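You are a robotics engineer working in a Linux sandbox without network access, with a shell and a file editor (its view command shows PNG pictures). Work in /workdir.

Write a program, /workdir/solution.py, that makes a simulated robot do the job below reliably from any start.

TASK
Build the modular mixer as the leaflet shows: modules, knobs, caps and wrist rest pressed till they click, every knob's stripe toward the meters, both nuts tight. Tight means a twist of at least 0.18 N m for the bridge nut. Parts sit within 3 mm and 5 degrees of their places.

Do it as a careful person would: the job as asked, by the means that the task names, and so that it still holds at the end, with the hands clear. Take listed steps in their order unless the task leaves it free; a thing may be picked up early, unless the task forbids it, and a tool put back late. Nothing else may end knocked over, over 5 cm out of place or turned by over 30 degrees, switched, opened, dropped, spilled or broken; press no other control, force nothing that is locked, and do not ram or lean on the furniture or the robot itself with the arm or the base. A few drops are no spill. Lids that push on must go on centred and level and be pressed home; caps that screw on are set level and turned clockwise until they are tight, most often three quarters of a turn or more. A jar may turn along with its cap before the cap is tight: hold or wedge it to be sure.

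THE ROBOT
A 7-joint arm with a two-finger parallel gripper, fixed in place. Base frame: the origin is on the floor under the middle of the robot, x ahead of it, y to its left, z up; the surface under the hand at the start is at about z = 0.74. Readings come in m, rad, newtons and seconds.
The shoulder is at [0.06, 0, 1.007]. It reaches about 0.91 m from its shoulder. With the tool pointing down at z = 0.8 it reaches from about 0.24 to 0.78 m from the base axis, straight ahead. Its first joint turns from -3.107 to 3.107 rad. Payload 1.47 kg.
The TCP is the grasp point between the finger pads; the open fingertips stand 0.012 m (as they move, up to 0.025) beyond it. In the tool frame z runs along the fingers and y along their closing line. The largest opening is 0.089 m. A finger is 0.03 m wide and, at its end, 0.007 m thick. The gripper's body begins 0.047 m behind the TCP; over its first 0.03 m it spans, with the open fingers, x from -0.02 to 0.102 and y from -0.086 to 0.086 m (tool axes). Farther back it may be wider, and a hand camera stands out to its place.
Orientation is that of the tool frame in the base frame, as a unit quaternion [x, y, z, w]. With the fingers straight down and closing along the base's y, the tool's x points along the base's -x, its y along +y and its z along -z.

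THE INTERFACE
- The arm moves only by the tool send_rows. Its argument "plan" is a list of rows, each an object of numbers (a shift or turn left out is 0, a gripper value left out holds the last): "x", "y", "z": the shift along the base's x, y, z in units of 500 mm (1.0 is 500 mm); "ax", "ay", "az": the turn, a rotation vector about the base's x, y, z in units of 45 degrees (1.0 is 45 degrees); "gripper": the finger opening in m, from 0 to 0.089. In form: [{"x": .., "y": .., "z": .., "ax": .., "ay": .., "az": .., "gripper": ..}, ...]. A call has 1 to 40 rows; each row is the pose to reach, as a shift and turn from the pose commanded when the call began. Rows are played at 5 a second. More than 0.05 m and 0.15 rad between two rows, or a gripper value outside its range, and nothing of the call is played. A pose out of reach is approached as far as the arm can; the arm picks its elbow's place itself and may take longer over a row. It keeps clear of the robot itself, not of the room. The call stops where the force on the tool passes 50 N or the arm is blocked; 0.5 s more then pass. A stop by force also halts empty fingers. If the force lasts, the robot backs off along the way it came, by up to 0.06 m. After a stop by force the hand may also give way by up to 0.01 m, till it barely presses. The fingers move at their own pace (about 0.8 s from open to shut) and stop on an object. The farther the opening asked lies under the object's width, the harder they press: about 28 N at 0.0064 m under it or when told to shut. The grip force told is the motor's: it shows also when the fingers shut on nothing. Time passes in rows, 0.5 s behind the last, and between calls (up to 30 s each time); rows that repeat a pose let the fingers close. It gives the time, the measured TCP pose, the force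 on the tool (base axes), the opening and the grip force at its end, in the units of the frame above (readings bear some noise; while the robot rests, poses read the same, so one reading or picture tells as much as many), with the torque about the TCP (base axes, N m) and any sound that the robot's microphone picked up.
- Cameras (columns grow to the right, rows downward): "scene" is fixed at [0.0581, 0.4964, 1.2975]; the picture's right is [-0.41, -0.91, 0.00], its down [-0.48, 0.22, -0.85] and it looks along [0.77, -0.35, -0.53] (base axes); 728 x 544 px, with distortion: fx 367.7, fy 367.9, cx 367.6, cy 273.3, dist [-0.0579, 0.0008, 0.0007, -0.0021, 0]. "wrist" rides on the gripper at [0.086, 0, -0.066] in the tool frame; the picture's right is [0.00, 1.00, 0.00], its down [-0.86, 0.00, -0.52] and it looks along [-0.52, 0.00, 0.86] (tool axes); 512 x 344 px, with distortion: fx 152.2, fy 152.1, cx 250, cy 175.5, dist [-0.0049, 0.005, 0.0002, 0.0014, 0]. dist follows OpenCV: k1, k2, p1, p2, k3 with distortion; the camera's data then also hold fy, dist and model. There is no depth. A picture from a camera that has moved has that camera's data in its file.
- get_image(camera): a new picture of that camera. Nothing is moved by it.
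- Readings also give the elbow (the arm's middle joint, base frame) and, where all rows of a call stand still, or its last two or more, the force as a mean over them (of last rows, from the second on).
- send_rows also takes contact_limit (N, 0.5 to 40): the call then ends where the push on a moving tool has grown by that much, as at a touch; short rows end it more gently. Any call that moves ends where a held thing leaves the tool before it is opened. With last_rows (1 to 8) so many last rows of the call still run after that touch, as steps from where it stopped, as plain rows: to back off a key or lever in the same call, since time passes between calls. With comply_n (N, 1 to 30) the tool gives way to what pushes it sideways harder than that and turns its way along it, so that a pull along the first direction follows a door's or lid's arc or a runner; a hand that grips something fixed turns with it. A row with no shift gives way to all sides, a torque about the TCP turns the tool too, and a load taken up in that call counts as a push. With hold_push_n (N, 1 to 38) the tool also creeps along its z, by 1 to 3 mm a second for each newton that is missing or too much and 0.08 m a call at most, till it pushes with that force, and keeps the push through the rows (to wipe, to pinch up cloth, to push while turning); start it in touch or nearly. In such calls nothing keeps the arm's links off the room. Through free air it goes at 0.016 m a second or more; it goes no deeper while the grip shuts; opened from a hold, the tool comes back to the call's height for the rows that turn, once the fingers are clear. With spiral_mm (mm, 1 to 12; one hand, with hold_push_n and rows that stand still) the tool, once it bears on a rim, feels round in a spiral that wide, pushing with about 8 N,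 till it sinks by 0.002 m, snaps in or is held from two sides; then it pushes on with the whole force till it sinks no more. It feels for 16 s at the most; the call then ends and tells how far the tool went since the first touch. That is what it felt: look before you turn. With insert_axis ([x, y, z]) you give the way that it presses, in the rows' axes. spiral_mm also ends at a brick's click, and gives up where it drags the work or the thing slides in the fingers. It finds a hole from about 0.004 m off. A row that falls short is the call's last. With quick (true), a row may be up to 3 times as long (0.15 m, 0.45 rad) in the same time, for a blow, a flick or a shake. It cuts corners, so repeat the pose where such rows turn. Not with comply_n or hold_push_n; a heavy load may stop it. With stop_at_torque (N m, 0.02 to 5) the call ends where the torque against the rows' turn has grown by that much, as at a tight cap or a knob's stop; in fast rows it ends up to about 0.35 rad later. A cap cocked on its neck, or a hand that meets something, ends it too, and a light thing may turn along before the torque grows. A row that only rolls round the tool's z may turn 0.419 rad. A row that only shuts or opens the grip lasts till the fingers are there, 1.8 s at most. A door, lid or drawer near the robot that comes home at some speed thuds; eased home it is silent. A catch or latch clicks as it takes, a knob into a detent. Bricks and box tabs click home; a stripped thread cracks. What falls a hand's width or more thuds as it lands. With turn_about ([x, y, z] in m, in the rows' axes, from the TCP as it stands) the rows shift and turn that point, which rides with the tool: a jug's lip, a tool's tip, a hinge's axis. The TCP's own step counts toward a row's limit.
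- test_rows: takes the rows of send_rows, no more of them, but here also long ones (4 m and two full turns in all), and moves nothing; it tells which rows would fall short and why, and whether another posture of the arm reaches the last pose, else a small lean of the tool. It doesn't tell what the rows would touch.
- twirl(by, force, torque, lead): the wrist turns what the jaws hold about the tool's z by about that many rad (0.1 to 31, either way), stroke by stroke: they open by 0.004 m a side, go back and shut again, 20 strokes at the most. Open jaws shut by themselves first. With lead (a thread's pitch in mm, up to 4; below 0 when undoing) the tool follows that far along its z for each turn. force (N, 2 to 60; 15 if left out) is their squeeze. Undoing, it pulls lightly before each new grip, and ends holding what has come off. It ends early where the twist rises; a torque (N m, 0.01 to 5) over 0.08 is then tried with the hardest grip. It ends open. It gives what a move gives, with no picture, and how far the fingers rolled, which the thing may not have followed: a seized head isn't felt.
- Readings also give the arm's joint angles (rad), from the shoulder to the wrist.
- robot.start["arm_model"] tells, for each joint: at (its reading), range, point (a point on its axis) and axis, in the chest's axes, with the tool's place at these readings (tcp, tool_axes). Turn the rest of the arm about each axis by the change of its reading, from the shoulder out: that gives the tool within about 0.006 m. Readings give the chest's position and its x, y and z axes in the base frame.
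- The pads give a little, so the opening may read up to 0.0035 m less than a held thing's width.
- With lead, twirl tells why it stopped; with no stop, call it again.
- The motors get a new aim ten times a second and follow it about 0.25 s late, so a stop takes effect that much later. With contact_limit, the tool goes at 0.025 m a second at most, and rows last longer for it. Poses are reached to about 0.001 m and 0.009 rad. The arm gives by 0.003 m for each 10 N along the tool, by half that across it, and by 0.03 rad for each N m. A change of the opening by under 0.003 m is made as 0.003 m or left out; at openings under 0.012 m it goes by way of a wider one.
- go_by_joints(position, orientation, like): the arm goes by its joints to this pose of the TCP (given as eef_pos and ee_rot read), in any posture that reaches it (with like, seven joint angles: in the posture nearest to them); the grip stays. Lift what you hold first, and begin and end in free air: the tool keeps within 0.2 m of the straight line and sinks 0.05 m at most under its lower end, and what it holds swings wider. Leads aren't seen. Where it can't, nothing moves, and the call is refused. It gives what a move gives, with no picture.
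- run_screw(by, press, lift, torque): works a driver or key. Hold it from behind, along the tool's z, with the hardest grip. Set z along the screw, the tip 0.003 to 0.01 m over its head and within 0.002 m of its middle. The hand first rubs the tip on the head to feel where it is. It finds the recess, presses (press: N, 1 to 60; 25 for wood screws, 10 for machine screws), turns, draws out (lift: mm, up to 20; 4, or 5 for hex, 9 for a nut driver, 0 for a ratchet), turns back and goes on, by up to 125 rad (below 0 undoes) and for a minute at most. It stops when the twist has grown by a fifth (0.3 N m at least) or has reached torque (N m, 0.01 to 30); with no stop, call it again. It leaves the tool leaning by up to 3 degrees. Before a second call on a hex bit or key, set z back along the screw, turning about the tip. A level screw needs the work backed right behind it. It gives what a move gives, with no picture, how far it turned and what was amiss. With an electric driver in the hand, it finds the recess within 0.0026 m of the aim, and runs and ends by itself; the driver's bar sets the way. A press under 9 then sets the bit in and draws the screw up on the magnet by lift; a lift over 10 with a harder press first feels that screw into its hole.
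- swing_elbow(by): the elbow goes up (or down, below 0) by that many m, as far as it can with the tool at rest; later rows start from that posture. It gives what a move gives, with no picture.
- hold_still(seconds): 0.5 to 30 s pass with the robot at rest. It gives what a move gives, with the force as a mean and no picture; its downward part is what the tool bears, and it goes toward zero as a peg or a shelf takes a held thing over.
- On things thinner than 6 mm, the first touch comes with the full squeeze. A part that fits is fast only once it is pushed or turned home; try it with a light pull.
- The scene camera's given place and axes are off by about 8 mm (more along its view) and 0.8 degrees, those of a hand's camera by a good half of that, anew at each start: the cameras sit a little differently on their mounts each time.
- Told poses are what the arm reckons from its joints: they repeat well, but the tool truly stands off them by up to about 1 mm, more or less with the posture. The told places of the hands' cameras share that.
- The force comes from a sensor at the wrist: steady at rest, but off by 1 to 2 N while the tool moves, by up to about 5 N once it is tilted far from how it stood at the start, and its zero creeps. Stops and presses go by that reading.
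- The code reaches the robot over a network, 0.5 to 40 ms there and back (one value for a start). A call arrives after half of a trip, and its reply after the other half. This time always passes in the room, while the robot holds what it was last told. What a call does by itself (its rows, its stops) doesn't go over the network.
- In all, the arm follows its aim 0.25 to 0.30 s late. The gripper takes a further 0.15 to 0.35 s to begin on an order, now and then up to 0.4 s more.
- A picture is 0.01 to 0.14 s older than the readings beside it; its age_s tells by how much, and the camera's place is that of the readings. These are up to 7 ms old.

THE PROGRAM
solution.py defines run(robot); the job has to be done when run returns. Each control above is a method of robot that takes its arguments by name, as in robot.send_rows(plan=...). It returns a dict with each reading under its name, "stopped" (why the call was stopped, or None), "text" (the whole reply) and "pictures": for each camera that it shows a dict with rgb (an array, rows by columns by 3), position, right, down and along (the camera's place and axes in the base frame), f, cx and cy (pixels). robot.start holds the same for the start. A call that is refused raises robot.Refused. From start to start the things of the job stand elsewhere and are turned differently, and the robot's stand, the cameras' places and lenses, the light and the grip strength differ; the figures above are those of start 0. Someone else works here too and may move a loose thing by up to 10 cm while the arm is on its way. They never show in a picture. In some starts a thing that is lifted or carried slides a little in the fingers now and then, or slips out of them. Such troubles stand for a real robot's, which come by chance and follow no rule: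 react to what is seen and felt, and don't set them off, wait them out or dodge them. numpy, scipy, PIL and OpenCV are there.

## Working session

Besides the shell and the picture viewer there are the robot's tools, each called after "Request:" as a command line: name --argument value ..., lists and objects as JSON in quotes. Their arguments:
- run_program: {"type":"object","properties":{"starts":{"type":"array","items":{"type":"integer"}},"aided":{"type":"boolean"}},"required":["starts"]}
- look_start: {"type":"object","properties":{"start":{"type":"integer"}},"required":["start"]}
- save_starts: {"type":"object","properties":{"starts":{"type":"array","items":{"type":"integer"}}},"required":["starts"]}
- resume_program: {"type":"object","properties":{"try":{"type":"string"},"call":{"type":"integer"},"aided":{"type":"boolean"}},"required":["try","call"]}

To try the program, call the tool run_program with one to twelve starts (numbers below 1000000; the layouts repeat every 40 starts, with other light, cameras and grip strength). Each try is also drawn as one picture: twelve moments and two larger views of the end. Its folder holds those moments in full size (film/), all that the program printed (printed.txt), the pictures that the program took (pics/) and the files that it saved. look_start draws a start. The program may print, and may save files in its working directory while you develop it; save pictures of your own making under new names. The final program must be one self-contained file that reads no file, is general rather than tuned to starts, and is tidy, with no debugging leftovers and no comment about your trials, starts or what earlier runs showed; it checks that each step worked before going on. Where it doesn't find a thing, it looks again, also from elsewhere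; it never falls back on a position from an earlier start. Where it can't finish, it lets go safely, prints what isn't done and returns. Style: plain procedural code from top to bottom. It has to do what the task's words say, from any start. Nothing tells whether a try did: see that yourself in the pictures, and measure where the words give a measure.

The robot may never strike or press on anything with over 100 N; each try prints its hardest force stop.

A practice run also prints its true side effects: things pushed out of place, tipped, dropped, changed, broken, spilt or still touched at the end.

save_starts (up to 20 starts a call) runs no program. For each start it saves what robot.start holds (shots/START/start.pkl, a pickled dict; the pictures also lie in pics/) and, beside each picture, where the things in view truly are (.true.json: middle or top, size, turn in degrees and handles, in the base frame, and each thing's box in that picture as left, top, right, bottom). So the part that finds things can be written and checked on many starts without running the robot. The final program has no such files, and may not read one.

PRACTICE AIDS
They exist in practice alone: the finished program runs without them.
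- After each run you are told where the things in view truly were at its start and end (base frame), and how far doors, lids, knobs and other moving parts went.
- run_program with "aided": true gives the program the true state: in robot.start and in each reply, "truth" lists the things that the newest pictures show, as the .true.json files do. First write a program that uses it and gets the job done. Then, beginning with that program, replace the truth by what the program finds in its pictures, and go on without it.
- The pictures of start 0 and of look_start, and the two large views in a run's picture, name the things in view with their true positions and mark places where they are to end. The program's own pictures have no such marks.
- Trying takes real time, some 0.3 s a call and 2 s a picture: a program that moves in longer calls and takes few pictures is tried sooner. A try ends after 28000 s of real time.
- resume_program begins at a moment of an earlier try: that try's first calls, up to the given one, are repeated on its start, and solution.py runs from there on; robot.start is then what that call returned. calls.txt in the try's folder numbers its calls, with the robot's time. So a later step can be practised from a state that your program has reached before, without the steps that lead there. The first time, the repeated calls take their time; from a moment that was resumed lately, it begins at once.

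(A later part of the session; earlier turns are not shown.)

```bash
cd /workdir && cat dev/core_arm.py dev/core_plan.py
```

```text
# ---------------------------------------------------------------- the arm

SHOULDER = np.array([0.06, 0.0, 1.007])
WIDE = 0.089


def wrist(position, axis):
    """The wrist's distance from the shoulder, and where the tool's x points when the last joint is at zero."""
    p = position - 0.247 * axis - SHOULDER
    out = p - axis * (p @ axis)
    return np.hypot(np.linalg.norm(out) - 0.076, p @ axis), out / np.linalg.norm(out)


def spin_of(tool):
    out = wrist(tool[:3, 3], tool[:3, 2])[1]
    return np.arctan2(np.cross(tool[:3, 0], out) @ tool[:3, 2], out @ tool[:3, 0])


def tool_at(position, axis, spin):
    axis = axis / np.linalg.norm(axis)
    out = wrist(position, axis)[1]
    x = out * np.cos(spin) + np.cross(out, axis) * np.sin(spin)
    return pose(position, np.column_stack([x, np.cross(axis, x), axis]))


def reachable(tool, spare=0.0):
    stretch = wrist(tool[:3, 3], tool[:3, 2])[0]
    behind_tool = tool[:3, 3] - 0.2 * tool[:3, 2]
    return (0.16 < stretch < 0.644 - spare and abs(spin_of(tool)) < 2.9 - 12 * spare
            and min(np.hypot(*tool[:2, 3]), np.hypot(*behind_tool[:2])) > 0.23 + spare)


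def take_reading(reply):
    state["reply"], state["width"] = reply, reply["width"]
    state["tool"] = pose(reply["eef_pos"] + state["bias"], Rotation.from_quat(reply["ee_rot"]).as_matrix())
    if "heard" in reply["text"]:
        state["heard"] += reply["text"].split("heard")[1].splitlines()[0]
    return reply


def play(poses, opening=None, **limits):
    """Send poses as rows; returns why the arm stopped early, or None."""
    for first in range(0, len(poses), 40):
        rows, aim = [], state["aim"]
        for target in poses[first:first + 40]:
            values = np.r_[(target[:3, 3] - aim[:3, 3]) / 0.5, turn_between(aim, target) / (np.pi / 4)]
            rows.append(dict(zip(("x", "y", "z", "ax", "ay", "az"), values.tolist())))
            if opening is not None:
                rows[-1]["gripper"] = float(opening)
        reply = take_reading(state["robot"].send_rows(plan=rows, **limits))
        stopped = reply["stopped"] or ("out of reach" if "out of reach" in reply["text"] else None)
        astray = np.linalg.norm(state["tool"][:3, 3] - target[:3, 3]) > 0.002
        state["aim"] = state["tool"] if stopped or astray or "hold_push_n" in limits else target
        if stopped:
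            return stopped
    return None


def straight(a, b, step=0.04, turn_step=0.13):
    shift, turn = b[:3, 3] - a[:3, 3], turn_between(a, b)
    count = int(max(np.linalg.norm(shift) / step, np.linalg.norm(turn) / turn_step)) + 1
    return [pose(a[:3, 3] + shift * s, pose(turn=turn * s)[:3, :3] @ a[:3, :3]) for s in np.arange(1, count + 1) / count]


def move(target, opening=None, step=0.04, **limits):
    return play(straight(state["aim"], target, step) + [target], opening, **limits)


def set_grip(opening):
    return play([state["aim"]] * 3, opening)


def settle(target):
    """Reach a pose closely, by aiming off by what is left over."""
    stopped = move(target, step=0.01)
    for _ in range(3):
        shift, turn = target[:3, 3] - state["tool"][:3, 3], turn_between(state["tool"], target)
        if stopped or np.linalg.norm(shift[:2]) < 0.0004 and np.linalg.norm(turn) < 0.003:
            break
        stopped = move(pose(state["aim"][:3, 3] + shift * (0.8, 0.8, 0), pose(turn=turn)[:3, :3] @ state["aim"][:3, :3]))
    return stopped


def polar(tool):
    """A tool pose as azimuth, radius, height, its axis seen from that azimuth, and the last joint's angle."""
    azimuth = heading(tool[:3, 3])
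    return np.r_[azimuth, np.hypot(*tool[:2, 3]), tool[2, 3], tool[:3, 2] @ flat(0, 0, azimuth)[:3, :3], spin_of(tool)]


def from_polar(v):
    turn = flat(0, 0, v[0])[:3, :3]
    return tool_at(turn @ (v[1], 0, v[2]), turn @ v[3:6], v[6])


def sweep(a, b):
    """Poses from one polar pose to another, on an arc round the base."""
    count = 1
    while True:
        poses = [from_polar(v) for v in np.linspace(a, b, count + 1)]
        worst = max(max(np.linalg.norm(p[:3, 3] - q[:3, 3]) / 0.022, np.linalg.norm(turn_between(p, q)) / 0.13)
                    for p, q in zip(poses, poses[1:]))
        if worst < 1 and abs(a[6] - b[6]) < 2 * count:
            return poses
        count = max(count + 1, int(count * min(worst, 4)))


def look():
    """A picture from the hand's camera."""
    shot = make_shot(state["robot"].get_image(camera="wrist")["pictures"]["wrist"], state["width"])
    change = shot["tool"][:3, 3] - state["tool"][:3, 3]
    state["bias"], state["aim"], state["tool"] = state["bias"] + change, shifted(state["aim"], change), shot["tool"]
    return shot


def outward(azimuth, radius, height, tilt, spin=0.0):
    return from_polar(np.array([azimuth, radius, height, np.sin(tilt), 0, -np.cos(tilt), spin]))


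def unwind(target):
    """Go to a pose high over the table in the plain posture: elbow up, last joint near its middle."""
    take_reading(state["robot"].go_by_joints(
        position=(target[:3, 3] - state["bias"]).tolist(), orientation=Rotation.from_matrix(target[:3, :3]).as_quat().tolist(),
        like=[float(heading(target[:3, 3] - SHOULDER)), 0.0, 0.0, 2.0, 0.0, 1.0, -float(spin_of(target))]))
    state["aim"] = state["tool"]


# ---------------------------------------------------------------- room to move

GAP = 0.006
HAND_SKINS = {}


def hand_skin(opening):
    """Points on the fingers, the gripper's body, its camera and the wrist, in the tool frame."""
    key = int(round(opening / MM))
    if key not in HAND_SKINS:
        body = [(-0.025, 0.106, -0.05, 0.05, -0.1, -0.044), (-0.044, 0.044, -0.06, 0.06, -0.16, -0.06),
                (-0.055, 0.055, -0.055, 0.055, -0.31, -0.16)]
        HAND_SKINS[key] = np.vstack([skin(hand_boxes(key * MM)[1:], 0.005), skin(body, 0.011)])
    return HAND_SKINS[key]


def lift_for(tool, points, relief):
    """How far the hand, as these points, and the wrist's joint would have to rise to be above the relief."""
    joint = tool[:3, 3] - 0.247 * tool[:3, 2] - 0.076 * wrist(tool[:3, 3], tool[:3, 2])[1]
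    return rise(np.vstack([apply(tool, points), joint + 0.055 * (np.array(circle(8) + [0 * UP]) - UP)]), relief).max()


def fits(tool, opening, relief):
    return reachable(tool, 0.009) and lift_for(tool, hand_skin(opening), relief) < -0.0015


def ground(spare=0.0, without=None):
    """The relief of the parts, widened by so much, and of the tall things."""
    return np.maximum(cv2.dilate(heights(without), disc(spare)), state["tall"])


def travel(target, opening=None):
    """Up, across and down onto the target. A held part is kept low, just clear of what it passes."""
    part, start = held(), state["aim"]
    points = hand_skin(state["width"] if opening is None else opening)
    if part:
        points = np.vstack([points, apply(part["grip"], MODELS[part["kind"]]["skin"])])
    relief, spare = (ground(0.01), 0.012) if part else (ground(0.016), 0.025)
    ways = []
    for radius in (1.0, 0.62, 0.5, 0.4):
        stops = [polar(t) for t in (start, start, target, target)]
        stops[1][1], stops[2][1] = min(stops[1][1], radius), min(stops[2][1], radius)
        way = [start] + [p for a, b in zip(stops, stops[1:]) if np.any(a != b) for p in sweep(a, b)[1:]]
        level = np.array([p[2, 3] for p in way])
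        needed = level + spare + np.array([lift_for(p, points, relief) for p in way])
        needed = ndimage.maximum_filter1d(needed if part else np.maximum(needed, level), 5, mode="nearest")
        needed[[0, -1]] = np.maximum(needed, level)[[0, -1]]
        apart = np.abs(np.subtract.outer(np.arange(len(way)), np.arange(len(way))))
        way = [shifted(p, UP * up) for p, up in zip(way, np.max(needed - 0.018 * apart, 1) - level)]
        ways.append((max(p[2, 3] for p in way) + 0.001 * len(way) + 0.1 * sum(not reachable(p) for p in way), way))
    way = min(ways, key=lambda w: w[0])[1]
    rows = straight(start, way[0], 0.02 if part else 0.04) + way + way[-1:] + straight(way[-1], target, 0.02 if part else 0.04)
    return play(rows + [target], opening)


def over(tool, opening, least):
    """The pose straight above this one from which the hand, opened so far, is clear of everything."""
    return shifted(tool, UP * max(least, lift_for(tool, hand_skin(opening), ground(0.004)) + 0.012))


# ---------------------------------------------------------------- how to take a part and where to put it

STEEPEST = np.cos(np.radians(57))
LET_GO_TILTS = {"module": (0,), "bridge": (0, 36), "rest": (0, 42), "knob": (0, 15, 28), "cap": (0, 15, 28), "nut": (0, 15, 25)}


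def underside(place):
    """The part's own axis that points down."""
    down = -place[2, :3]
    return np.sign(down) * (np.abs(down) == np.abs(down).max())


def grips(kind, place, relief, pitches):
    """Ways to pinch a part where it lies, the best first: each a cost, the part's pose in the hand and its width."""
    found, down, roomy = [], underside(place), cv2.dilate(relief, disc(0.004))
    for centre, axis, width, depths, drawback in MODELS[kind]["pinches"]:
        for pitch in np.radians(pitches) if abs(axis @ down) < 0.1 else ():
            z = down * np.cos(pitch) + np.cross(axis, down) * np.sin(pitch)
            for y in (axis, -axis):
                for depth in depths:
                    hand = pose(centre + z * (depth - fingertip(width)), np.column_stack([np.cross(y, z), y, z]))
                    tool = place @ hand
                    if -tool[2, 2] > STEEPEST and fits(tool, width + 2 * GAP, relief):
                        cost = (drawback + 0.5 * pitch ** 2 + 70 * (depths[0] - depth) + 0.02 * spin_of(tool) ** 2
                                + 0.3 * (not fits(tool, width + 2 * GAP, roomy)))
                        found.append({"cost": cost, "grip": inverse(hand), "width": width, "drawback": drawback})
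    return sorted(found, key=lambda g: g["cost"])


def free_seats(thing):
    """The free seats on the frame that this part belongs on, in each turn that it may have there."""
    taken = [t["seat"][:3, 3] for t in things if "seat" in t]
    turns = {"cap": 2, "rest": 2, "nut": 12}.get(thing["kind"], 1)
    return [seat @ pose(turn=UP * 2 * np.pi * i / turns) for kind, colour, seat in SEATS for i in range(turns)
            if kind == thing["kind"] and thing["colour"] in (None, colour) and not any(np.allclose(seat[:3, 3], t) for t in taken)]


def plan_mounting(thing, place, relief):
    """A grip with which an upright part goes from this pose straight onto a seat, or None."""
    if place[2, 2] < 0.8:
        return None
    plans, at_seat = [], ground(without=thing)
    for grip in [g for g in grips(thing["kind"], place, relief, (0,)) if g["drawback"] < 0.5][:40]:
        for seat in free_seats(thing):
            tool = things[0]["pose"] @ seat @ inverse(grip["grip"])
            cost = grip["cost"] + 0.03 * spin_of(tool) ** 2 + 0.02 * abs(spin_of(tool) - spin_of(place @ inverse(grip["grip"])))
            if thing["kind"] == "knob":
                cost += 0.15 * (1 - grip["grip"][0, 1]) + 0.3 * abs(grip["grip"][1, 1])
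            plans.append((cost, tool, dict(grip, seat=seat)))
    return next((plan for _, tool, plan in sorted(plans, key=lambda p: p[0]) if fits(tool, plan["width"] + 0.008, at_seat)), None)


def laid(kind, place, down):
    """The part turned the shortest way till this side of it is down, and lowered onto the table."""
    now = place[:3, :3] @ down / np.linalg.norm(down)
    axis = np.cross(now, -UP)
    turn = pose(turn=axis / max(np.linalg.norm(axis), 1e-9) * np.arccos(np.clip(-now[2], -1, 1)))
    place = pose(place[:3, 3], turn[:3, :3] @ place[:3, :3])
    return shifted(place, UP * (TABLE - apply(place, MODELS[kind]["corners"])[:, 2].min()))


def turn_overs(thing, place, relief):
    """Ways to turn a part a quarter turn toward upright: a grip, the side to let go on, the side that it ends on."""
    kind, down = thing["kind"], underside(place)
    sides = np.array(SIDES[:1] if down[2] < 0.5 else SIDES[2:], float)
    ways = []
    for grip in grips(kind, place, relief, (0, 20, -20, 30, -30, 38, -38, 45, -45, 52, -52)):
        for side in sides:
            for tilt in np.radians(LET_GO_TILTS[kind]):
                lean = side * np.cos(tilt) + down * np.sin(tilt)
                tool = laid(kind, place, lean) @ inverse(grip["grip"])
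                if -tool[2, 2] > STEEPEST and apply(tool, hand_skin(grip["width"] + 0.008))[:, 2].min() > TABLE + 0.0015:
                    ways.append(dict(grip, cost=grip["cost"] + tilt ** 2 + 1 + tool[2, 2], lean=lean, side=side))
    return sorted(ways, key=lambda w: w["cost"])


def landings(thing, way):
    """Poses on a free part of the table at which the hand can let go of the part, the nearest first."""
    kind, shape = thing["kind"], MODELS[thing["kind"]]
    relief = ground(0.004, thing)
    free = ndimage.distance_transform_edt(state["top"] & (relief == 0)) * CELL
    lying = laid(kind, thing["pose"], way["lean"])
    centre = apply(lying, shape["middle"])
    places = cells_at(0)[::12, ::12][free[::12, ::12] > 0.04]
    radii = np.hypot(*places[:, :2].T)
    costs = np.linalg.norm(places - centre, axis=1) + 2 * np.maximum(np.abs(radii - 0.5) - 0.12, 0)
    yaws = np.radians(np.arange(-180, 180, 20))
    for index in np.argsort(costs[:, None] + 0.03 * np.abs(yaws), None)[:5000]:
        spot, yaw = places[index // len(yaws)], yaws[index % len(yaws)]
        place = flat(*spot[:2], yaw, 0) @ shifted(lying, -centre * (1, 1, 0))
        if free[cell_of(apply(place, shape["skin"][::3]))].min() > 0.024:
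            tool = place @ inverse(way["grip"])
            if fits(tool, way["width"] + 2 * GAP, relief) and abs(spin_of(tool)) < 2.5:
                yield place


def plan_next(thing, quick=False):
    """What to do with a part: mount it, else turn it over, else move it to where one of these can be done."""
    kind, place, relief = thing["kind"], thing["pose"], ground()
    plan = plan_mounting(thing, place, relief)
    if plan or quick:
        return plan
    side = np.array(max(RESTS_ON[kind] + SIDES, key=lambda d: np.dot(d, -place[2, :3]) + 0.01 * (d in RESTS_ON[kind])), float)
    moves = [dict(g, lean=side, side=side) for g in grips(kind, place, relief, (0, 12, -12, 24, -24, 36, -36, 48, -48))]
    fallback = None
    for ways in ([] if upright(thing) else turn_overs(thing, place, relief), moves):
        for way in ways[:12]:
            for landing in islice(landings(thing, way), 0, 24, 4):
                thing["pose"] = laid(kind, landing, way["side"])
                ahead = ground()
                good = plan_mounting(thing, thing["pose"], ahead) if upright(thing) else turn_overs(thing, thing["pose"], ahead)
                thing["pose"] = place
                fallback = fallback or dict(way, landing=landing)
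                if good:
                    return dict(way, landing=landing)
        if fallback:
            return fallback
    return None
```

```bash
cd /workdir && cat dev/core_job.py dev/wrap.py dev/p1.py dev/load.py dev/data.py dev/devtools.py
```

```text
# ---------------------------------------------------------------- looking

def view(point, distance, spin=None):
    """A picture of a point from about this far in front of the fingers, with the hand as upright as its reach allows."""
    spin = np.clip(spin_of(state["aim"]), -1.5, 1.5) if spin is None else spin
    part, relief, choices = held(), ground(0.01), []
    points = hand_skin(state["width"] if part else WIDE)
    if part:
        points = np.vstack([points, apply(part["grip"], MODELS[part["kind"]]["skin"])])
    for tilt in (0, 0.2, 0.4, 0.6, 0.8):
        for turn in (0, 0.6, -0.6, 1.3, -1.3):
            for side in (0.045, 0.0, 0.09):
                tool = outward(heading(point), np.hypot(*point[:2]), point[2], tilt, np.clip(spin + turn, -2.4, 2.4))
                tool = tool @ pose((-side, 0, -distance))
                up = max(0, lift_for(tool, points, relief) + 0.02)
                tool = shifted(tool, UP * up)
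                choices.append((tilt + 0.3 * abs(turn) + 4 * abs(side - 0.045) + 12 * up + 9 * (not reachable(tool, 0.012)), tool))
    travel(min(choices, key=lambda c: c[0])[1], None if part else WIDE)
    return look()


def survey():
    """Pictures of the whole table from high up, in a fan that goes each way till the table ends."""
    first, shots = state["azimuth"], []
    for way in (1, -1):
        for i in range(way < 0, 7):
            azimuth = first + 0.42 * way * i
            if shots:
                ray = np.array([outward(azimuth, r, TABLE, 0)[:3, 3] for r in np.arange(0.35, 0.75, 0.01)])
                bare = [visible(s, ray) & (oddness(sample(tint_of(s), project(s, ray))) < 1) for s in shots]
                if i > 1 and np.sum(np.any(bare, 0)) < 3:
                    break
            for radius, tilt in ((0.38, 0.35), (0.56, 0.6))[::1 - 2 * (i % 2)]:
                target = outward(azimuth, radius, 0.96, tilt)
                travel(target, None if held() else WIDE)
                shots.append(look())
            if "table" not in state:
                state["table"] = table_colour(shots)
    return shots


def first_look():
    """Survey the table, find the frame and with it the camera's true place on the hand, then find the parts."""
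    frame, shots = things[0], survey()
    state["table"] = table_colour(shots)
    for shot in shots:
        shot.pop("tint", None)
    map_table(shots)
    guesses, close, fits_found = outlines(shots, 45, 233, 244, 9), [], []
    state["tall"] *= np.linalg.norm(cells_at(0)[..., :2] - guesses[0][:2], axis=2) > 0.22
    state["tall"] = np.minimum(state["tall"], np.where(np.linalg.norm(cells_at(0)[..., :2], axis=2) < 0.72, 0.06, 1))
    for x, y, yaw in guesses:
        if not close or np.hypot(x - centre[0], y - centre[1]) > 0.08:
            centre = np.array([x, y, TABLE + 0.045])
            close = [view(centre, 0.115, spin) for spin in (-2.2, -0.75, 0.75, 2.2)]
        for quarter in range(4):
            frame["pose"], state["mount"] = flat(x, y, yaw + quarter * np.pi / 2), np.eye(4)
            fits_found.append((calibrate(frame, close), frame["pose"], state["mount"]))
        match, frame["pose"], state["mount"] = max(fits_found, key=lambda f: f[0])
        if match > 0.68 and len(fits_found) > 4:
            break
    if match < 0.5:
        raise RuntimeError("the frame isn't found")
    shots += close
    refine(frame, shots, ON_TABLE, mount=True)
    state["tall"] *= 0
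    find_long(shots)
    map_table(shots)
    hunt(shots)


def find_frame(shots):
    frame, trials = things[0], []
    for x, y, yaw in outlines(shots, 45, 233, 244, 6):
        for quarter in range(4):
            put(frame, flat(x, y, yaw + quarter * np.pi / 2))
            trials.append((fit_lying(frame, nearest(shots, middle(frame), 3) or shots, 0.016, 0.04), frame["pose"]))
    match, place = max(trials, key=lambda t: t[0], default=(0, None))
    put(frame, place if match > 0.5 else None)


def hunt(shots):
    """Find what is missing in these pictures, and in closer ones of whatever they leave unexplained."""
    looked = []
    for _ in range(4):
        if things[0]["pose"] is None:
            find_frame(shots)
        if things[0]["pose"] is not None:
            find(shots)
        places = [p for p in strange_places(shots) if all(np.linalg.norm(p - q) > 0.05 for q in looked)] if missing() else []
        if not places:
            return
        looked.append(places[0])
        shots = shots + [view(places[0], 0.12, spin) for spin in (-1.0, 1.0)]


def lose(thing):
    state["last seen"] = middle(thing)
    put(thing, None)


def recover():
    """Find the missing parts again: first round the place where one was last seen, then on the whole table."""
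    point = state.pop("last seen", None)
    if missing() and point is not None:
        state["unsure"] = True
        hunt([view(np.r_[point[:2], TABLE + 0.03], 0.13, spin) for spin in (-1.9, 0, 1.9)])
    if missing():
        shots = survey()
        for shot in shots:
            notice(shot)
        hunt(shots)
        for thing in missing():
            thing["tries"] += 4


def notice(shot):
    """Forget the places of loose parts that this picture shows to be gone."""
    for thing in known()[1:]:
        if "seat" not in thing and "grip" not in thing and thing["pose"][2, 3] < TABLE + 0.04 and gone(thing, shot):
            lose(thing)


def confirm(thing, shots, allowed):
    """Fit a loose part anew in close pictures; if it isn't within so much of where it was, it counts as lost."""
    before = middle(thing)
    kind, place = thing["kind"], thing["pose"]
    put(thing, None)
    trial = fitted(kind, place, shots, 0.006, 0.1 if kind in SMALL else 0.04)
    put(thing, trial["pose"])
    if trial["merit"] < 0.45 or np.linalg.norm(middle(thing) - before) > allowed:
        lose(thing)
    for shot in shots:
        notice(shot)
    return thing["pose"] is not None


def inspect(thing):
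    """Take a close look at a loose part: where it is, which side is down and, for a module, which one it is."""
    kind = thing["kind"]
    shots = [view(middle(thing), 0.07 if kind in SMALL else 0.1)]
    if not confirm(thing, shots, 0.008):
        return False
    if kind in SMALL:
        (x, y, _), floor = middle(thing), apply(thing["pose"], MODELS[kind]["corners"])[:, 2].min()
        put(thing, None)
        trial = best_face(kind, x, y, floor, shots, RESTS_ON[kind])
        if not upright(trial):
            spin = spin_of(state["aim"])
            shots.append(view(middle(trial), 0.07, spin - 2.6 * np.sign(spin + 1e-6)))
            trial = best_face(kind, x, y, floor, shots, RESTS_ON[kind])
        put(thing, trial["pose"])
    if kind == "module":
        names = [name for name in BAYS if all(t["colour"] != name for t in things if "seat" in t)]
        thing["colour"] = module_name(thing, shots, names) if upright(thing) else None
    return True


def see_grip(thing, shot):
    """Measure how a part sits in the fingers."""
    small = thing["kind"] in SMALL
    search(thing, [shot], {0: 0.004 if small else 0.012, 1: 0.0025, 4: 0.1 if small else 0.06})
    match = refine(thing, [shot], (0.003, 0.002, 0.0007, 0.02, 0.05, 0.02))
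    if thing["kind"] == "knob":
        angle, plain = stripe(thing, [shot])
        if plain > 0.15:
            thing["grip"] = thing["grip"] @ pose(turn=UP * angle)
    return match


# ---------------------------------------------------------------- handling

def still_held(thing):
    """Whether the part is still between the fingers; if it isn't, the hand opens and the part counts as lost."""
    thing["pose"] = state["tool"] @ thing["grip"]
    if state["reply"]["finger_force"] > 10 and abs(state["width"] - thing["width"]) < 0.005:
        return True
    del thing["grip"]
    lose(thing)
    set_grip(thing["width"] + 2 * GAP)
    move(shifted(state["aim"], UP * 0.05))
    return False


def pick(thing, plan):
    """Look once more from just above, then go down and pinch the part. Returns whether it is held."""
    opening = plan["width"] + 2 * GAP
    wide = min(opening + 0.035, WIDE)
    if travel(over(thing["pose"] @ inverse(plan["grip"]), wide, 0.035), wide) or not confirm(thing, [look()], 0.004):
        return False
    tool = thing["pose"] @ inverse(plan["grip"])
    if missing() or lift_for(tool, hand_skin(opening - 0.002), ground()) > 0.0005 and not fits(tool, opening, ground(without=thing)):
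        return False
    start = over(tool, opening, 0.015)
    move(shifted(tool, UP * max(state["aim"][2, 3] - tool[2, 3], 0.015)), opening)
    stopped = settle(start) or move(shifted(state["aim"], tool[:3, 3] - start[:3, 3]), step=0.005, contact_limit=6)
    if stopped and state["tool"][2, 3] - tool[2, 3] > 0.003:
        move(start)
        return False
    set_grip(0.0)
    reached = inverse(state["tool"]) @ thing["pose"]
    thing["grip"], thing["width"] = shifted(plan["grip"], (reached - plan["grip"])[:3, 3] * (1, 0, 1)), plan["width"]
    return still_held(thing)


def let_go(thing):
    """Open the fingers a little and draw back along them."""
    thing["pose"] = state["tool"] @ thing.pop("grip")
    set_grip(state["width"] + 0.009)
    back = state["aim"] if abs(state["aim"][2, 1]) < 0.3 else state["aim"] @ pose((0, 0, -0.025))
    play(straight(state["aim"], back, 0.006) + straight(back, shifted(back, UP * 0.04), 0.015))


def put_down(thing, plan):
    """Carry the held part to its landing on the table and let go of it there."""
    travel(shifted(plan["landing"], UP * 0.014) @ inverse(thing["grip"]))
    if not still_held(thing):
        return
    see_grip(thing, look())
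    tool = plan["landing"] @ inverse(thing["grip"])
    tool = shifted(tool, UP * max(0, TABLE + 0.003 - apply(tool, hand_skin(state["width"] + 0.009))[:, 2].min()))
    move(shifted(tool, UP * 0.012))
    move(shifted(tool, -UP * 0.002), step=0.002, contact_limit=3)
    if still_held(thing):
        let_go(thing)
        put(thing, laid(thing["kind"], thing["pose"], plan["side"]))


def put_aside(thing):
    """Put the held part down upright on the nearest free place."""
    way = {"grip": thing["grip"], "width": thing["width"], "lean": -UP, "side": -UP}
    landing = next(landings(thing, way), None)
    if landing is None:
        raise RuntimeError("there is no room to put the %s down" % thing["kind"])
    put_down(thing, dict(way, landing=landing))


def above_seat(thing, seat):
    return (state["tool"] @ thing["grip"] - things[0]["pose"] @ seat)[2, 3]


def line_up(thing, seat):
    """Bring the held part just above its seat, measuring both in one picture. Returns whether it is there."""
    frame, clear = things[0], FITTING[thing["kind"]][0]
    for _ in range(4):
        hover = shifted(frame["pose"] @ seat, UP * (clear + 0.006)) @ inverse(thing["grip"])
        if np.linalg.norm(hover[:3, 3] - state["aim"][:3, 3]) > 0.02:
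            travel(hover)
        else:
            move(hover, step=0.01)
        if not still_held(thing):
            return False
        shot, before = look(), middle(frame)
        if fit_lying(frame, [shot], 0.003, 0.01) < 0.4 or np.linalg.norm(middle(frame) - before) > 0.004:
            lose(frame)
            find_frame([shot])
            if frame["pose"] is None:
                recover()
            if frame["pose"] is None:
                raise RuntimeError("the frame isn't found")
            continue
        match = see_grip(thing, shot)
        tool = frame["pose"] @ seat @ inverse(thing["grip"])
        if match < 0.3 or not reachable(tool) or lift_for(tool, hand_skin(state["width"] + 0.004), ground()) > 0.002:
            return False
        if np.linalg.norm(turn_between(tool, hover)) < 0.1 and np.linalg.norm((tool - hover)[:2, 3]) < 0.004:
            return not settle(shifted(tool, UP * clear)) and still_held(thing)
    return False


def press(thing, seat):
    """Lower the held part onto its seat and press it home. Returns whether it got there."""
    clear, free, forces = FITTING[thing["kind"]]
    state["heard"] = ""
    move(shifted(state["aim"], -UP * (clear + 0.002)), step=0.002, contact_limit=3)
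    if above_seat(thing, seat) > free and still_held(thing):
        play([state["aim"]] * 6, hold_push_n=8, insert_axis=[0, 0, -1])
    if above_seat(thing, seat) > free and "grip" in thing and still_held(thing):
        play([state["aim"]] * 6, hold_push_n=forces[0] if forces else 8, spiral_mm=3, insert_axis=[0, 0, -1])
    for force in forces:
        if "grip" in thing and still_held(thing) and "snap" not in state["heard"] and above_seat(thing, seat) < free:
            play([state["aim"]] * 6, hold_push_n=force, insert_axis=[0, 0, -1])
    if "grip" not in thing or not still_held(thing):
        return False
    return "snap" in state["heard"] if forces else above_seat(thing, seat) < free


def turn_knob(knob, tool):
    """Turn a mounted knob till its stripe points to the meters; the tool pose is the one that it was let go at."""
    for _ in range(4):
        move(shifted(tool, UP * 0.04), 0.06)
        shot = look()
        fit_lying(things[0], [shot], 0.001, 0)
        trial = fitted("knob", knob["pose"], [shot], 0.001, 0)
        error = wrap(heading(trial["pose"][:, 0]) - heading(knob["pose"][:, 0]))
        if abs(error) < np.radians(2.8):
            return
        move(shifted(tool, UP * 0.025), 0.028)
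        settle(shifted(tool, UP * 0.02))
        move(shifted(state["aim"], -UP * 0.019), step=0.005, contact_limit=6)
        set_grip(0.0)
        move(pose(state["aim"][:3, 3], pose(turn=-UP * error)[:3, :3] @ state["aim"][:3, :3]))
        set_grip(0.028)
        move(shifted(state["aim"], UP * 0.025))


def tighten(nut):
    """Screw the nut down that the fingers hold on its stud. Returns whether it came tight."""
    del nut["grip"]
    for _ in range(8):
        reply = take_reading(state["robot"].twirl(by=20, force=15, torque=0.28, lead=1.0))
        state["aim"] = state["tool"]
        if reply["stopped"] or "tight" in reply["text"]:
            return True
    return False


def mount(thing, seat):
    """Put the held part on its seat, or else put it aside."""
    for _ in range(3):
        if not line_up(thing, seat):
            break
        if press(thing, seat):
            tool = state["tool"]
            if thing["kind"] == "nut":
                tighten(thing)
                move(shifted(state["aim"], UP * 0.04))
            else:
                let_go(thing)
            thing["seat"], thing["pose"] = seat, things[0]["pose"] @ seat
            if thing["kind"] == "knob":
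                turn_knob(thing, tool)
            return
        if "grip" not in thing:
            return
        move(shifted(state["tool"], UP * (FITTING[thing["kind"]][0] + 0.01 - above_seat(thing, seat))), step=0.004)
    if "grip" in thing and still_held(thing):
        put_aside(thing)


def advance(thing):
    """Take one part one step on: mount it, turn it over, or move it to where the hand gets at it better."""
    thing["tries"] += 1
    if not inspect(thing) or missing():
        return
    plan = plan_next(thing)
    if plan and pick(thing, plan):
        if "seat" in plan:
            mount(thing, plan["seat"])
        else:
            put_down(thing, plan)


def build():
    first_look()
    for kind in ("module", "knob", "cap", "bridge", "rest", "nut"):
        while True:
            recover()
            left = [t for t in things if t["kind"] == kind and "seat" not in t and t["tries"] < PATIENCE]
            if not left:
                break
            if things[0]["pose"] is None:
                raise RuntimeError("the frame isn't found")
            left = [t for t in left if t["pose"] is not None]
            if left:
                advance(min(left, key=lambda t: 0.3 * t["tries"] + (not plan_next(t, quick=True)) + 0.5 * (not upright(t))
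                            + np.linalg.norm(middle(t) - middle(things[0]))))


def run(robot):
    state.clear()
    state.update(robot=robot, bias=np.zeros(3), heard="", mount=np.eye(4), tall=np.zeros(GRID, np.float32))
    things[:] = [{"kind": kind, "colour": None if kind in ("frame", "module") else colour, "pose": None, "tries": 0}
                 for kind, colour, _ in [("frame", None, None)] + SEATS]
    take_reading(robot.start)
    state["aim"], state["azimuth"] = state["tool"], heading(state["tool"][:3, 3])
    try:
        unwind(outward(state["azimuth"], 0.45, 1.0, 0.3))
        build()
    except (RuntimeError, robot.Refused) as reason:
        print("Stopped:", reason)
    finish()


def finish():
    travel(outward(heading(state["aim"][:3, 3]), 0.45, 1.0, 0.3), WIDE)
    left = [" ".join(filter(None, (t["colour"], t["kind"]))) for t in things[1:] if "seat" not in t]
    print("Not mounted: " + ", ".join(left) if left else "The mixer is built.")


# ======================= development wrapper =======================
import pickle, time, traceback, zlib, copy
DEV = {'n': 0, 'truth': [], 'snaps': [], 'pic': 0}
def note(*a):
    with open('log.txt', 'a') as f: print(*a, file=f)
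def desc(T):
    if T is None: return 'None'
    e = Rotation.from_matrix(T[:3, :3]).as_euler('ZYX', degrees=True)
    return '(%.1f %.1f %.1f|%.1f %.1f %.1f)' % (*(T[:3, 3] * 1000), *e)
def nm(t): return '%s%d.%s' % (t['kind'], [i for i, u in enumerate(things) if u is t][0] if any(u is t for u in things) else -1, t.get('colour'))
def vs_truth(t, P=None):
    P = t['pose'] if P is None else P
    if P is None: return ''
    m = apply(P, MODELS[t['kind']]['middle']); c = [u for u in DEV['truth'] if t['kind'] in u['name']]
    if not c: return ''
    u = min(c, key=lambda u: np.linalg.norm(np.array(u['centre']) - m)); d = (m - u['centre']) * 1e3
    if np.linalg.norm(d) > 30: return ''
    return 'ERR[%.1f %.1f %.1f|%.1f] tilt %s %s' % (*d, np.degrees(wrap(heading(P[:, 0]) - np.radians(u['yaw']))), u['tilt'], u['name'][:4])
SKIP = ('time_s', 'eef_pos', 'ee_rot', 'wrist_force', 'ft_torque', 'width', 'finger_force', 'joint angles', 'elbow', 'chest position', 'chest axes', 'mean force', 'stops so far', 'truth')
class Spy:
    def __init__(s, r): s.r = r; s.start = r.start; s.Refused = r.Refused
    def __getattr__(s, name):
        def call(**kw):
            r = getattr(s.r, name)(**kw); DEV['n'] += 1
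            tr = r.get('truth')
            if tr: DEV['truth'] = tr['things'] if isinstance(tr, dict) else tr
            if name == 'get_image': return r
            extra = [l[:200 if name != 'twirl' else 400].replace('the force on the tool changed by as much as was asked', 'TOUCH').replace('the commanded pose is now the measured one', '') for l in r['text'].split('\n') if l.split(':')[0] not in SKIP and l.strip() and l[0] not in ' {[}]']
            k = {a: b for a, b in kw.items() if a not in ('plan', 'insert_axis', 'position', 'orientation', 'like')}
            note('  #%d %s%s t%.0f p[%.1f %.1f %.1f] F[%.1f %.1f %.1f] Tz%.2f w%.1f g%.0f j7 %.2f' % (DEV['n'], len(kw['plan']) if 'plan' in kw else name, k or '', r['time_s'], *(np.array(r['eef_pos']) * 1e3), *r['wrist_force'], r['ft_torque'][2], r['width'] * 1e3, r['finger_force'], r['joint angles'][6]), *extra)
            return r
        return call
def spy(name, after=None, before=None):
    f = globals()[name]
    def g(*a, **k):
        x = before(*a, **k) if before else None
        t0 = time.process_time(); r = f(*a, **k); DEV['dt'] = time.process_time() - t0
        if after: after(r, x, *a, **k)
        return r
    globals()[name] = g
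def snap(r, x):
    r['n'] = DEV['n']; DEV['last'] = r
    with open('snaps.pkl', 'ab') as f:
        pickle.dump({'n': DEV['n'], 'shot': {k: v for k, v in r.items() if k != 'rgb'}, 'png': cv2.imencode('.png', np.uint8(r['rgb']))[1], 'things': copy.deepcopy(things), 'mount': state['mount'], 'table': state.get('table'), 'truth': DEV['truth']}, f)
def checkpoint(*a):
    d = {'state': {k: v for k, v in state.items() if k not in ('robot', 'reply')}, 'things': things, 'n': DEV['n']}
    open('ck%04d.z' % DEV['n'], 'wb').write(zlib.compress(pickle.dumps(d), 1))
def plan_note(r, x, t, quick=False):
    if quick: return
    if not r: note('PLAN none', nm(t)); return
    T = t['pose'] @ inverse(r['grip'])
    note('PLAN', nm(t), 'cost %.2f w%.0f' % (r['cost'], r['width'] * 1e3), 'tilt %.0f spin %.1f' % (np.degrees(np.arccos(min(1, -T[2, 2]))), spin_of(T)), 'seat ' + desc(r['seat']) if 'seat' in r else 'land %s side %s' % (desc(r['landing']), np.round(r['side'], 1)), '%.1fs' % DEV['dt'])
def all_things(r, x, *a):
    note('FOUND %.0fs mount %s' % (DEV['dt'], desc(state['mount'])), 'missing', [nm(t) for t in missing()])
    for t, old in zip(things, x):
        if t['pose'] is not None and (old or DEV.get('all')): note('    ', nm(t), desc(t['pose']), vs_truth(t))
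spy('look', snap)
spy('advance', None, lambda t: (checkpoint(), note('ADVANCE', nm(t), 'tries', t['tries'], 'call', DEV['n'])))
spy('recover', None, lambda: missing() and (checkpoint(), note('RECOVER', [nm(t) for t in missing()], 'call', DEV['n'])))
spy('plan_next', plan_note)
spy('hunt', all_things, lambda s: [t['pose'] is None or t['kind'] == 'frame' for t in things])
spy('lose', None, lambda t: (note('LOSE', nm(t), desc(t['pose']), 'call', DEV['n'], 'by', [f.name for f in traceback.extract_stack()[-7:-2] if f.name not in ('g', '<lambda>')]), DEV.setdefault('lost', []).append(t['kind'][:3] + str(DEV['n']))))
spy('fitted', lambda r, x, *a: DEV.update(merit=r['merit']))
spy('confirm', lambda r, x, t, *a: note('confirm @%d' % DEV['n'], nm(t), r, '%.2f' % DEV['merit'], desc(t['pose']), '' if not r else 'moved %.1f' % (1e3 * np.linalg.norm(middle(t) - x)), vs_truth(t)), lambda t, *a: middle(t))
spy('inspect', lambda r, x, t: r and note('inspect', nm(t), desc(t['pose']), vs_truth(t)))
spy('see_grip', lambda r, x, t, s: note('grip @%d' % DEV['n'], nm(t), '%.2f' % r, 'change', desc(pose((t['grip'] - x)[:3, 3], (t['grip'] @ inverse(x))[:3, :3])), vs_truth(t, s['tool'] @ t['grip'])), lambda t, s: t['grip'].copy())
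spy('fit_lying', lambda r, x, t, s, *a: t is things[0] and len(s) == 1 and note('frame @%d %.2f' % (DEV['n'], r), desc(inverse(x) @ t['pose']), vs_truth(t)), lambda t, *a: t['pose'].copy())
spy('above_seat', lambda r, x, *a: (DEV.get('ab') != DEV['n'] and note('      above %.1f' % (r * 1e3)), DEV.update(ab=DEV['n'])))
spy('press', lambda r, x, t, s: (note('PRESS', nm(t), r, state['heard']), r or DEV.setdefault('miss', []).append(t['kind'][:3] + str(DEV['n']))))
spy('line_up', lambda r, x, t, s: note('lined', r, '' if not r else desc(inverse(things[0]['pose'] @ s) @ state['tool'] @ t['grip'])))
for extra in DEV_EXTRA: exec(extra)
real_run, real_first = run, first_look
def first_look():
    if not RESUME: return real_first()
    d = pickle.loads(zlib.decompress(open(RESUME, 'rb').read()))
    state.update(d['state']); things[:] = d['things']; DEV['n'] = d['n']
if RESUME: unwind_real = unwind; unwind = lambda t: unwind_real(t) if 'top' in state else None
def run(robot):
    t0 = time.time()
    try: real_run(Spy(robot))
    except Exception: note(traceback.format_exc()); print(traceback.format_exc()[-900:])
    print('calls', DEV['n'], 'lost', *DEV.get('lost', []), 'miss', *DEV.get('miss', []), 'real %.0f' % (time.time() - t0))
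FILES=['core_all.py','devtools.py','data.py']
exec(open('/workdir/dev/load.py').read())
M=pickle.load(open('/workdir/dev/mounts.pkl','rb')); FR=pickle.load(open('/workdir/dev/frames.pkl','rb'))
for k in map(int,sys.argv[1:]):
    shots,tr=load(k); state['mount']=M[k]
    things[:] = [{"kind": kind, "colour": None if kind in ("frame", "module") else colour, "pose": None, "tries": 0} for kind, colour, _ in [("frame", None, None)] + SEATS]
    things[0]['pose']=FR[k]['pose']; state['table']=table_colour(shots[:8]); map_table(shots); t0=time.time()
    find_long(shots); map_table(shots); find(shots); print(k,'missing',[t['kind'] for t in missing()],'%.0f s'%(time.time()-t0),np.round(strange_places(shots),2).tolist())
    for t in known()[1:]:
        t0=time.time(); r=plan_next(t)
        if not r: print('  ',t['kind'],desc(t['pose']),'NONE %.1f'%(time.time()-t0)); continue
        T=t['pose']@inverse(r['grip'])
        if 'seat' not in r: print('  ',t['kind'],desc(t['pose']),'cost %.2f w%.0f tilt %.0f spin %.1f'%(r['cost'],r['width']*1e3,np.degrees(np.arccos(min(1,-T[2,2]))),spin_of(T)),'land',desc(r['landing']),np.round(r['side'],1),'%.1f'%(time.time()-t0))
import pickle,sys,glob,time
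exec(''.join(open('/workdir/dev/'+f).read() for f in FILES))
STARTS=(0,9,16,19,35,63,71,94)
def load(k,run='012'):
    d=pickle.load(open(f'/workdir/runs/{run}_start{k}/survey.pkl','rb'))
    return [make_shot(p['pictures']['wrist'],p['width']) for p in d['pics']],d['truth']
import pickle,glob,sys,time
def overlay(shot,ths,scale=3,crop=None):
    im=cv2.resize((255*(np.clip(shot['rgb'],0,255)/255)**0.7).astype(np.uint8)[...,::-1],None,fx=scale,fy=scale,interpolation=cv2.INTER_CUBIC).copy()
    allu=[]
    for t in ths:
        if t.get('pose') is None: continue
        P,_=edge_points(t,shot)
        if not len(P): continue
        u=(project(shot,P)+0.5)*scale-0.5; allu.append(u)
        for a in u: cv2.circle(im,(int(a[0]*16),int(a[1]*16)),14,(0,255,0) if 'grip' not in t else (255,0,255),-1,cv2.LINE_AA,4)
    if crop and allu:
        u=np.vstack(allu); c=(u.min(0)+u.max(0))/2
        im=cv2.getRectSubPix(im,crop,(float(c[0]),float(c[1])))
    return im
def tile(ims,cols,name='t.png'):
    h=max(i.shape[0] for i in ims); w=max(i.shape[1] for i in ims)
    ims=[cv2.copyMakeBorder(i,0,h-i.shape[0],0,w-i.shape[1],0) for i in ims]
    while len(ims)%cols: ims.append(np.zeros_like(ims[0]))
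    cv2.imwrite('/workdir/v/'+name,np.vstack([np.hstack(ims[i:i+cols]) for i in range(0,len(ims),cols)]))
def desc(T):
    e=Rotation.from_matrix(T[:3,:3]).as_euler('ZYX',degrees=True)
    return '(%.1f %.1f %.1f | %.1f %.1f %.1f)'%(*(T[:3,3]*1000),*e)
np.set_printoptions(precision=4,suppress=True,linewidth=200)
def edge_report(pairs,radius=1.2,minn=15):
    # pairs: (thing, shot); solves each straight edge's offset in the part's frame
    G={}
    for t,s in pairs:
        P,gain,st=edge_profiles(t,s,4)
        if not len(P): continue
        off,w=edge_shifts(st,radius); T=place_in(t,s); Pl=apply(inverse(T),P); gl=gain@T[:3,:3]
        E=MODELS[t['kind']]['edges']
        for p,g,o,ww in zip(Pl,gl,off,w):
            dd=np.linalg.norm(E[:,:3]-p,axis=1); i=dd.argmin()
            if dd[i]>1e-6:
                c=MODELS[t['kind']]['cones']; c=c[np.argmin(np.hypot(c[:,0]-p[0],c[:,1]-p[1]))]
                r=np.r_[p[:2]-c[:2],0]; r/=np.linalg.norm(r)
                G.setdefault(('cone',round(c[0]*1e3),round(c[1]*1e3),'hi' if p[2]>(c[2]+c[4])/2 else 'lo'),[]).append(([g[0],g[1],g@r],o,ww)); continue
            d=E[i,3:6]; k=np.abs(d).argmax()
            if t['kind'] in('knob','nut') and abs(p[:2]@d[:2])<1e-6:
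                r=np.r_[p[:2],0]; rr=np.linalg.norm(r)
                G.setdefault(('ring r,z',round(rr*1e3,1),round(p[2]*1e3,1)),[]).append(([g@r/rr,g[2]],o,ww)); continue
            if abs(d[k])<0.999: continue
            ax=[j for j in range(3) if j!=k]
            G.setdefault(('xyz'[ax[0]]+'xyz'[ax[1]],round(p[ax[0]]*1e3,1),round(p[ax[1]]*1e3,1)),[]).append((g[ax],o,ww))
    for k in sorted(G,key=str):
        if len(G[k])<minn: continue
        A=np.array([a for a,_,_ in G[k]])*1e-3; b=np.array([a for _,a,_ in G[k]]); w=np.array([a for _,_,a in G[k]]); x=np.zeros(A.shape[1])
        for it in range(8):
            W=w/(1+((b-A@x)/0.6)**2); x=np.linalg.solve(A.T@(A*W[:,None])+0.5*np.eye(len(x)),A.T@(W*b))
        print(*k,'n',len(b),'w %.2f'%w.mean(),'off',np.round(x,2),'mad %.2f -> %.2f'%(np.median(np.abs(b)),np.median(np.abs(b-A@x))))
```

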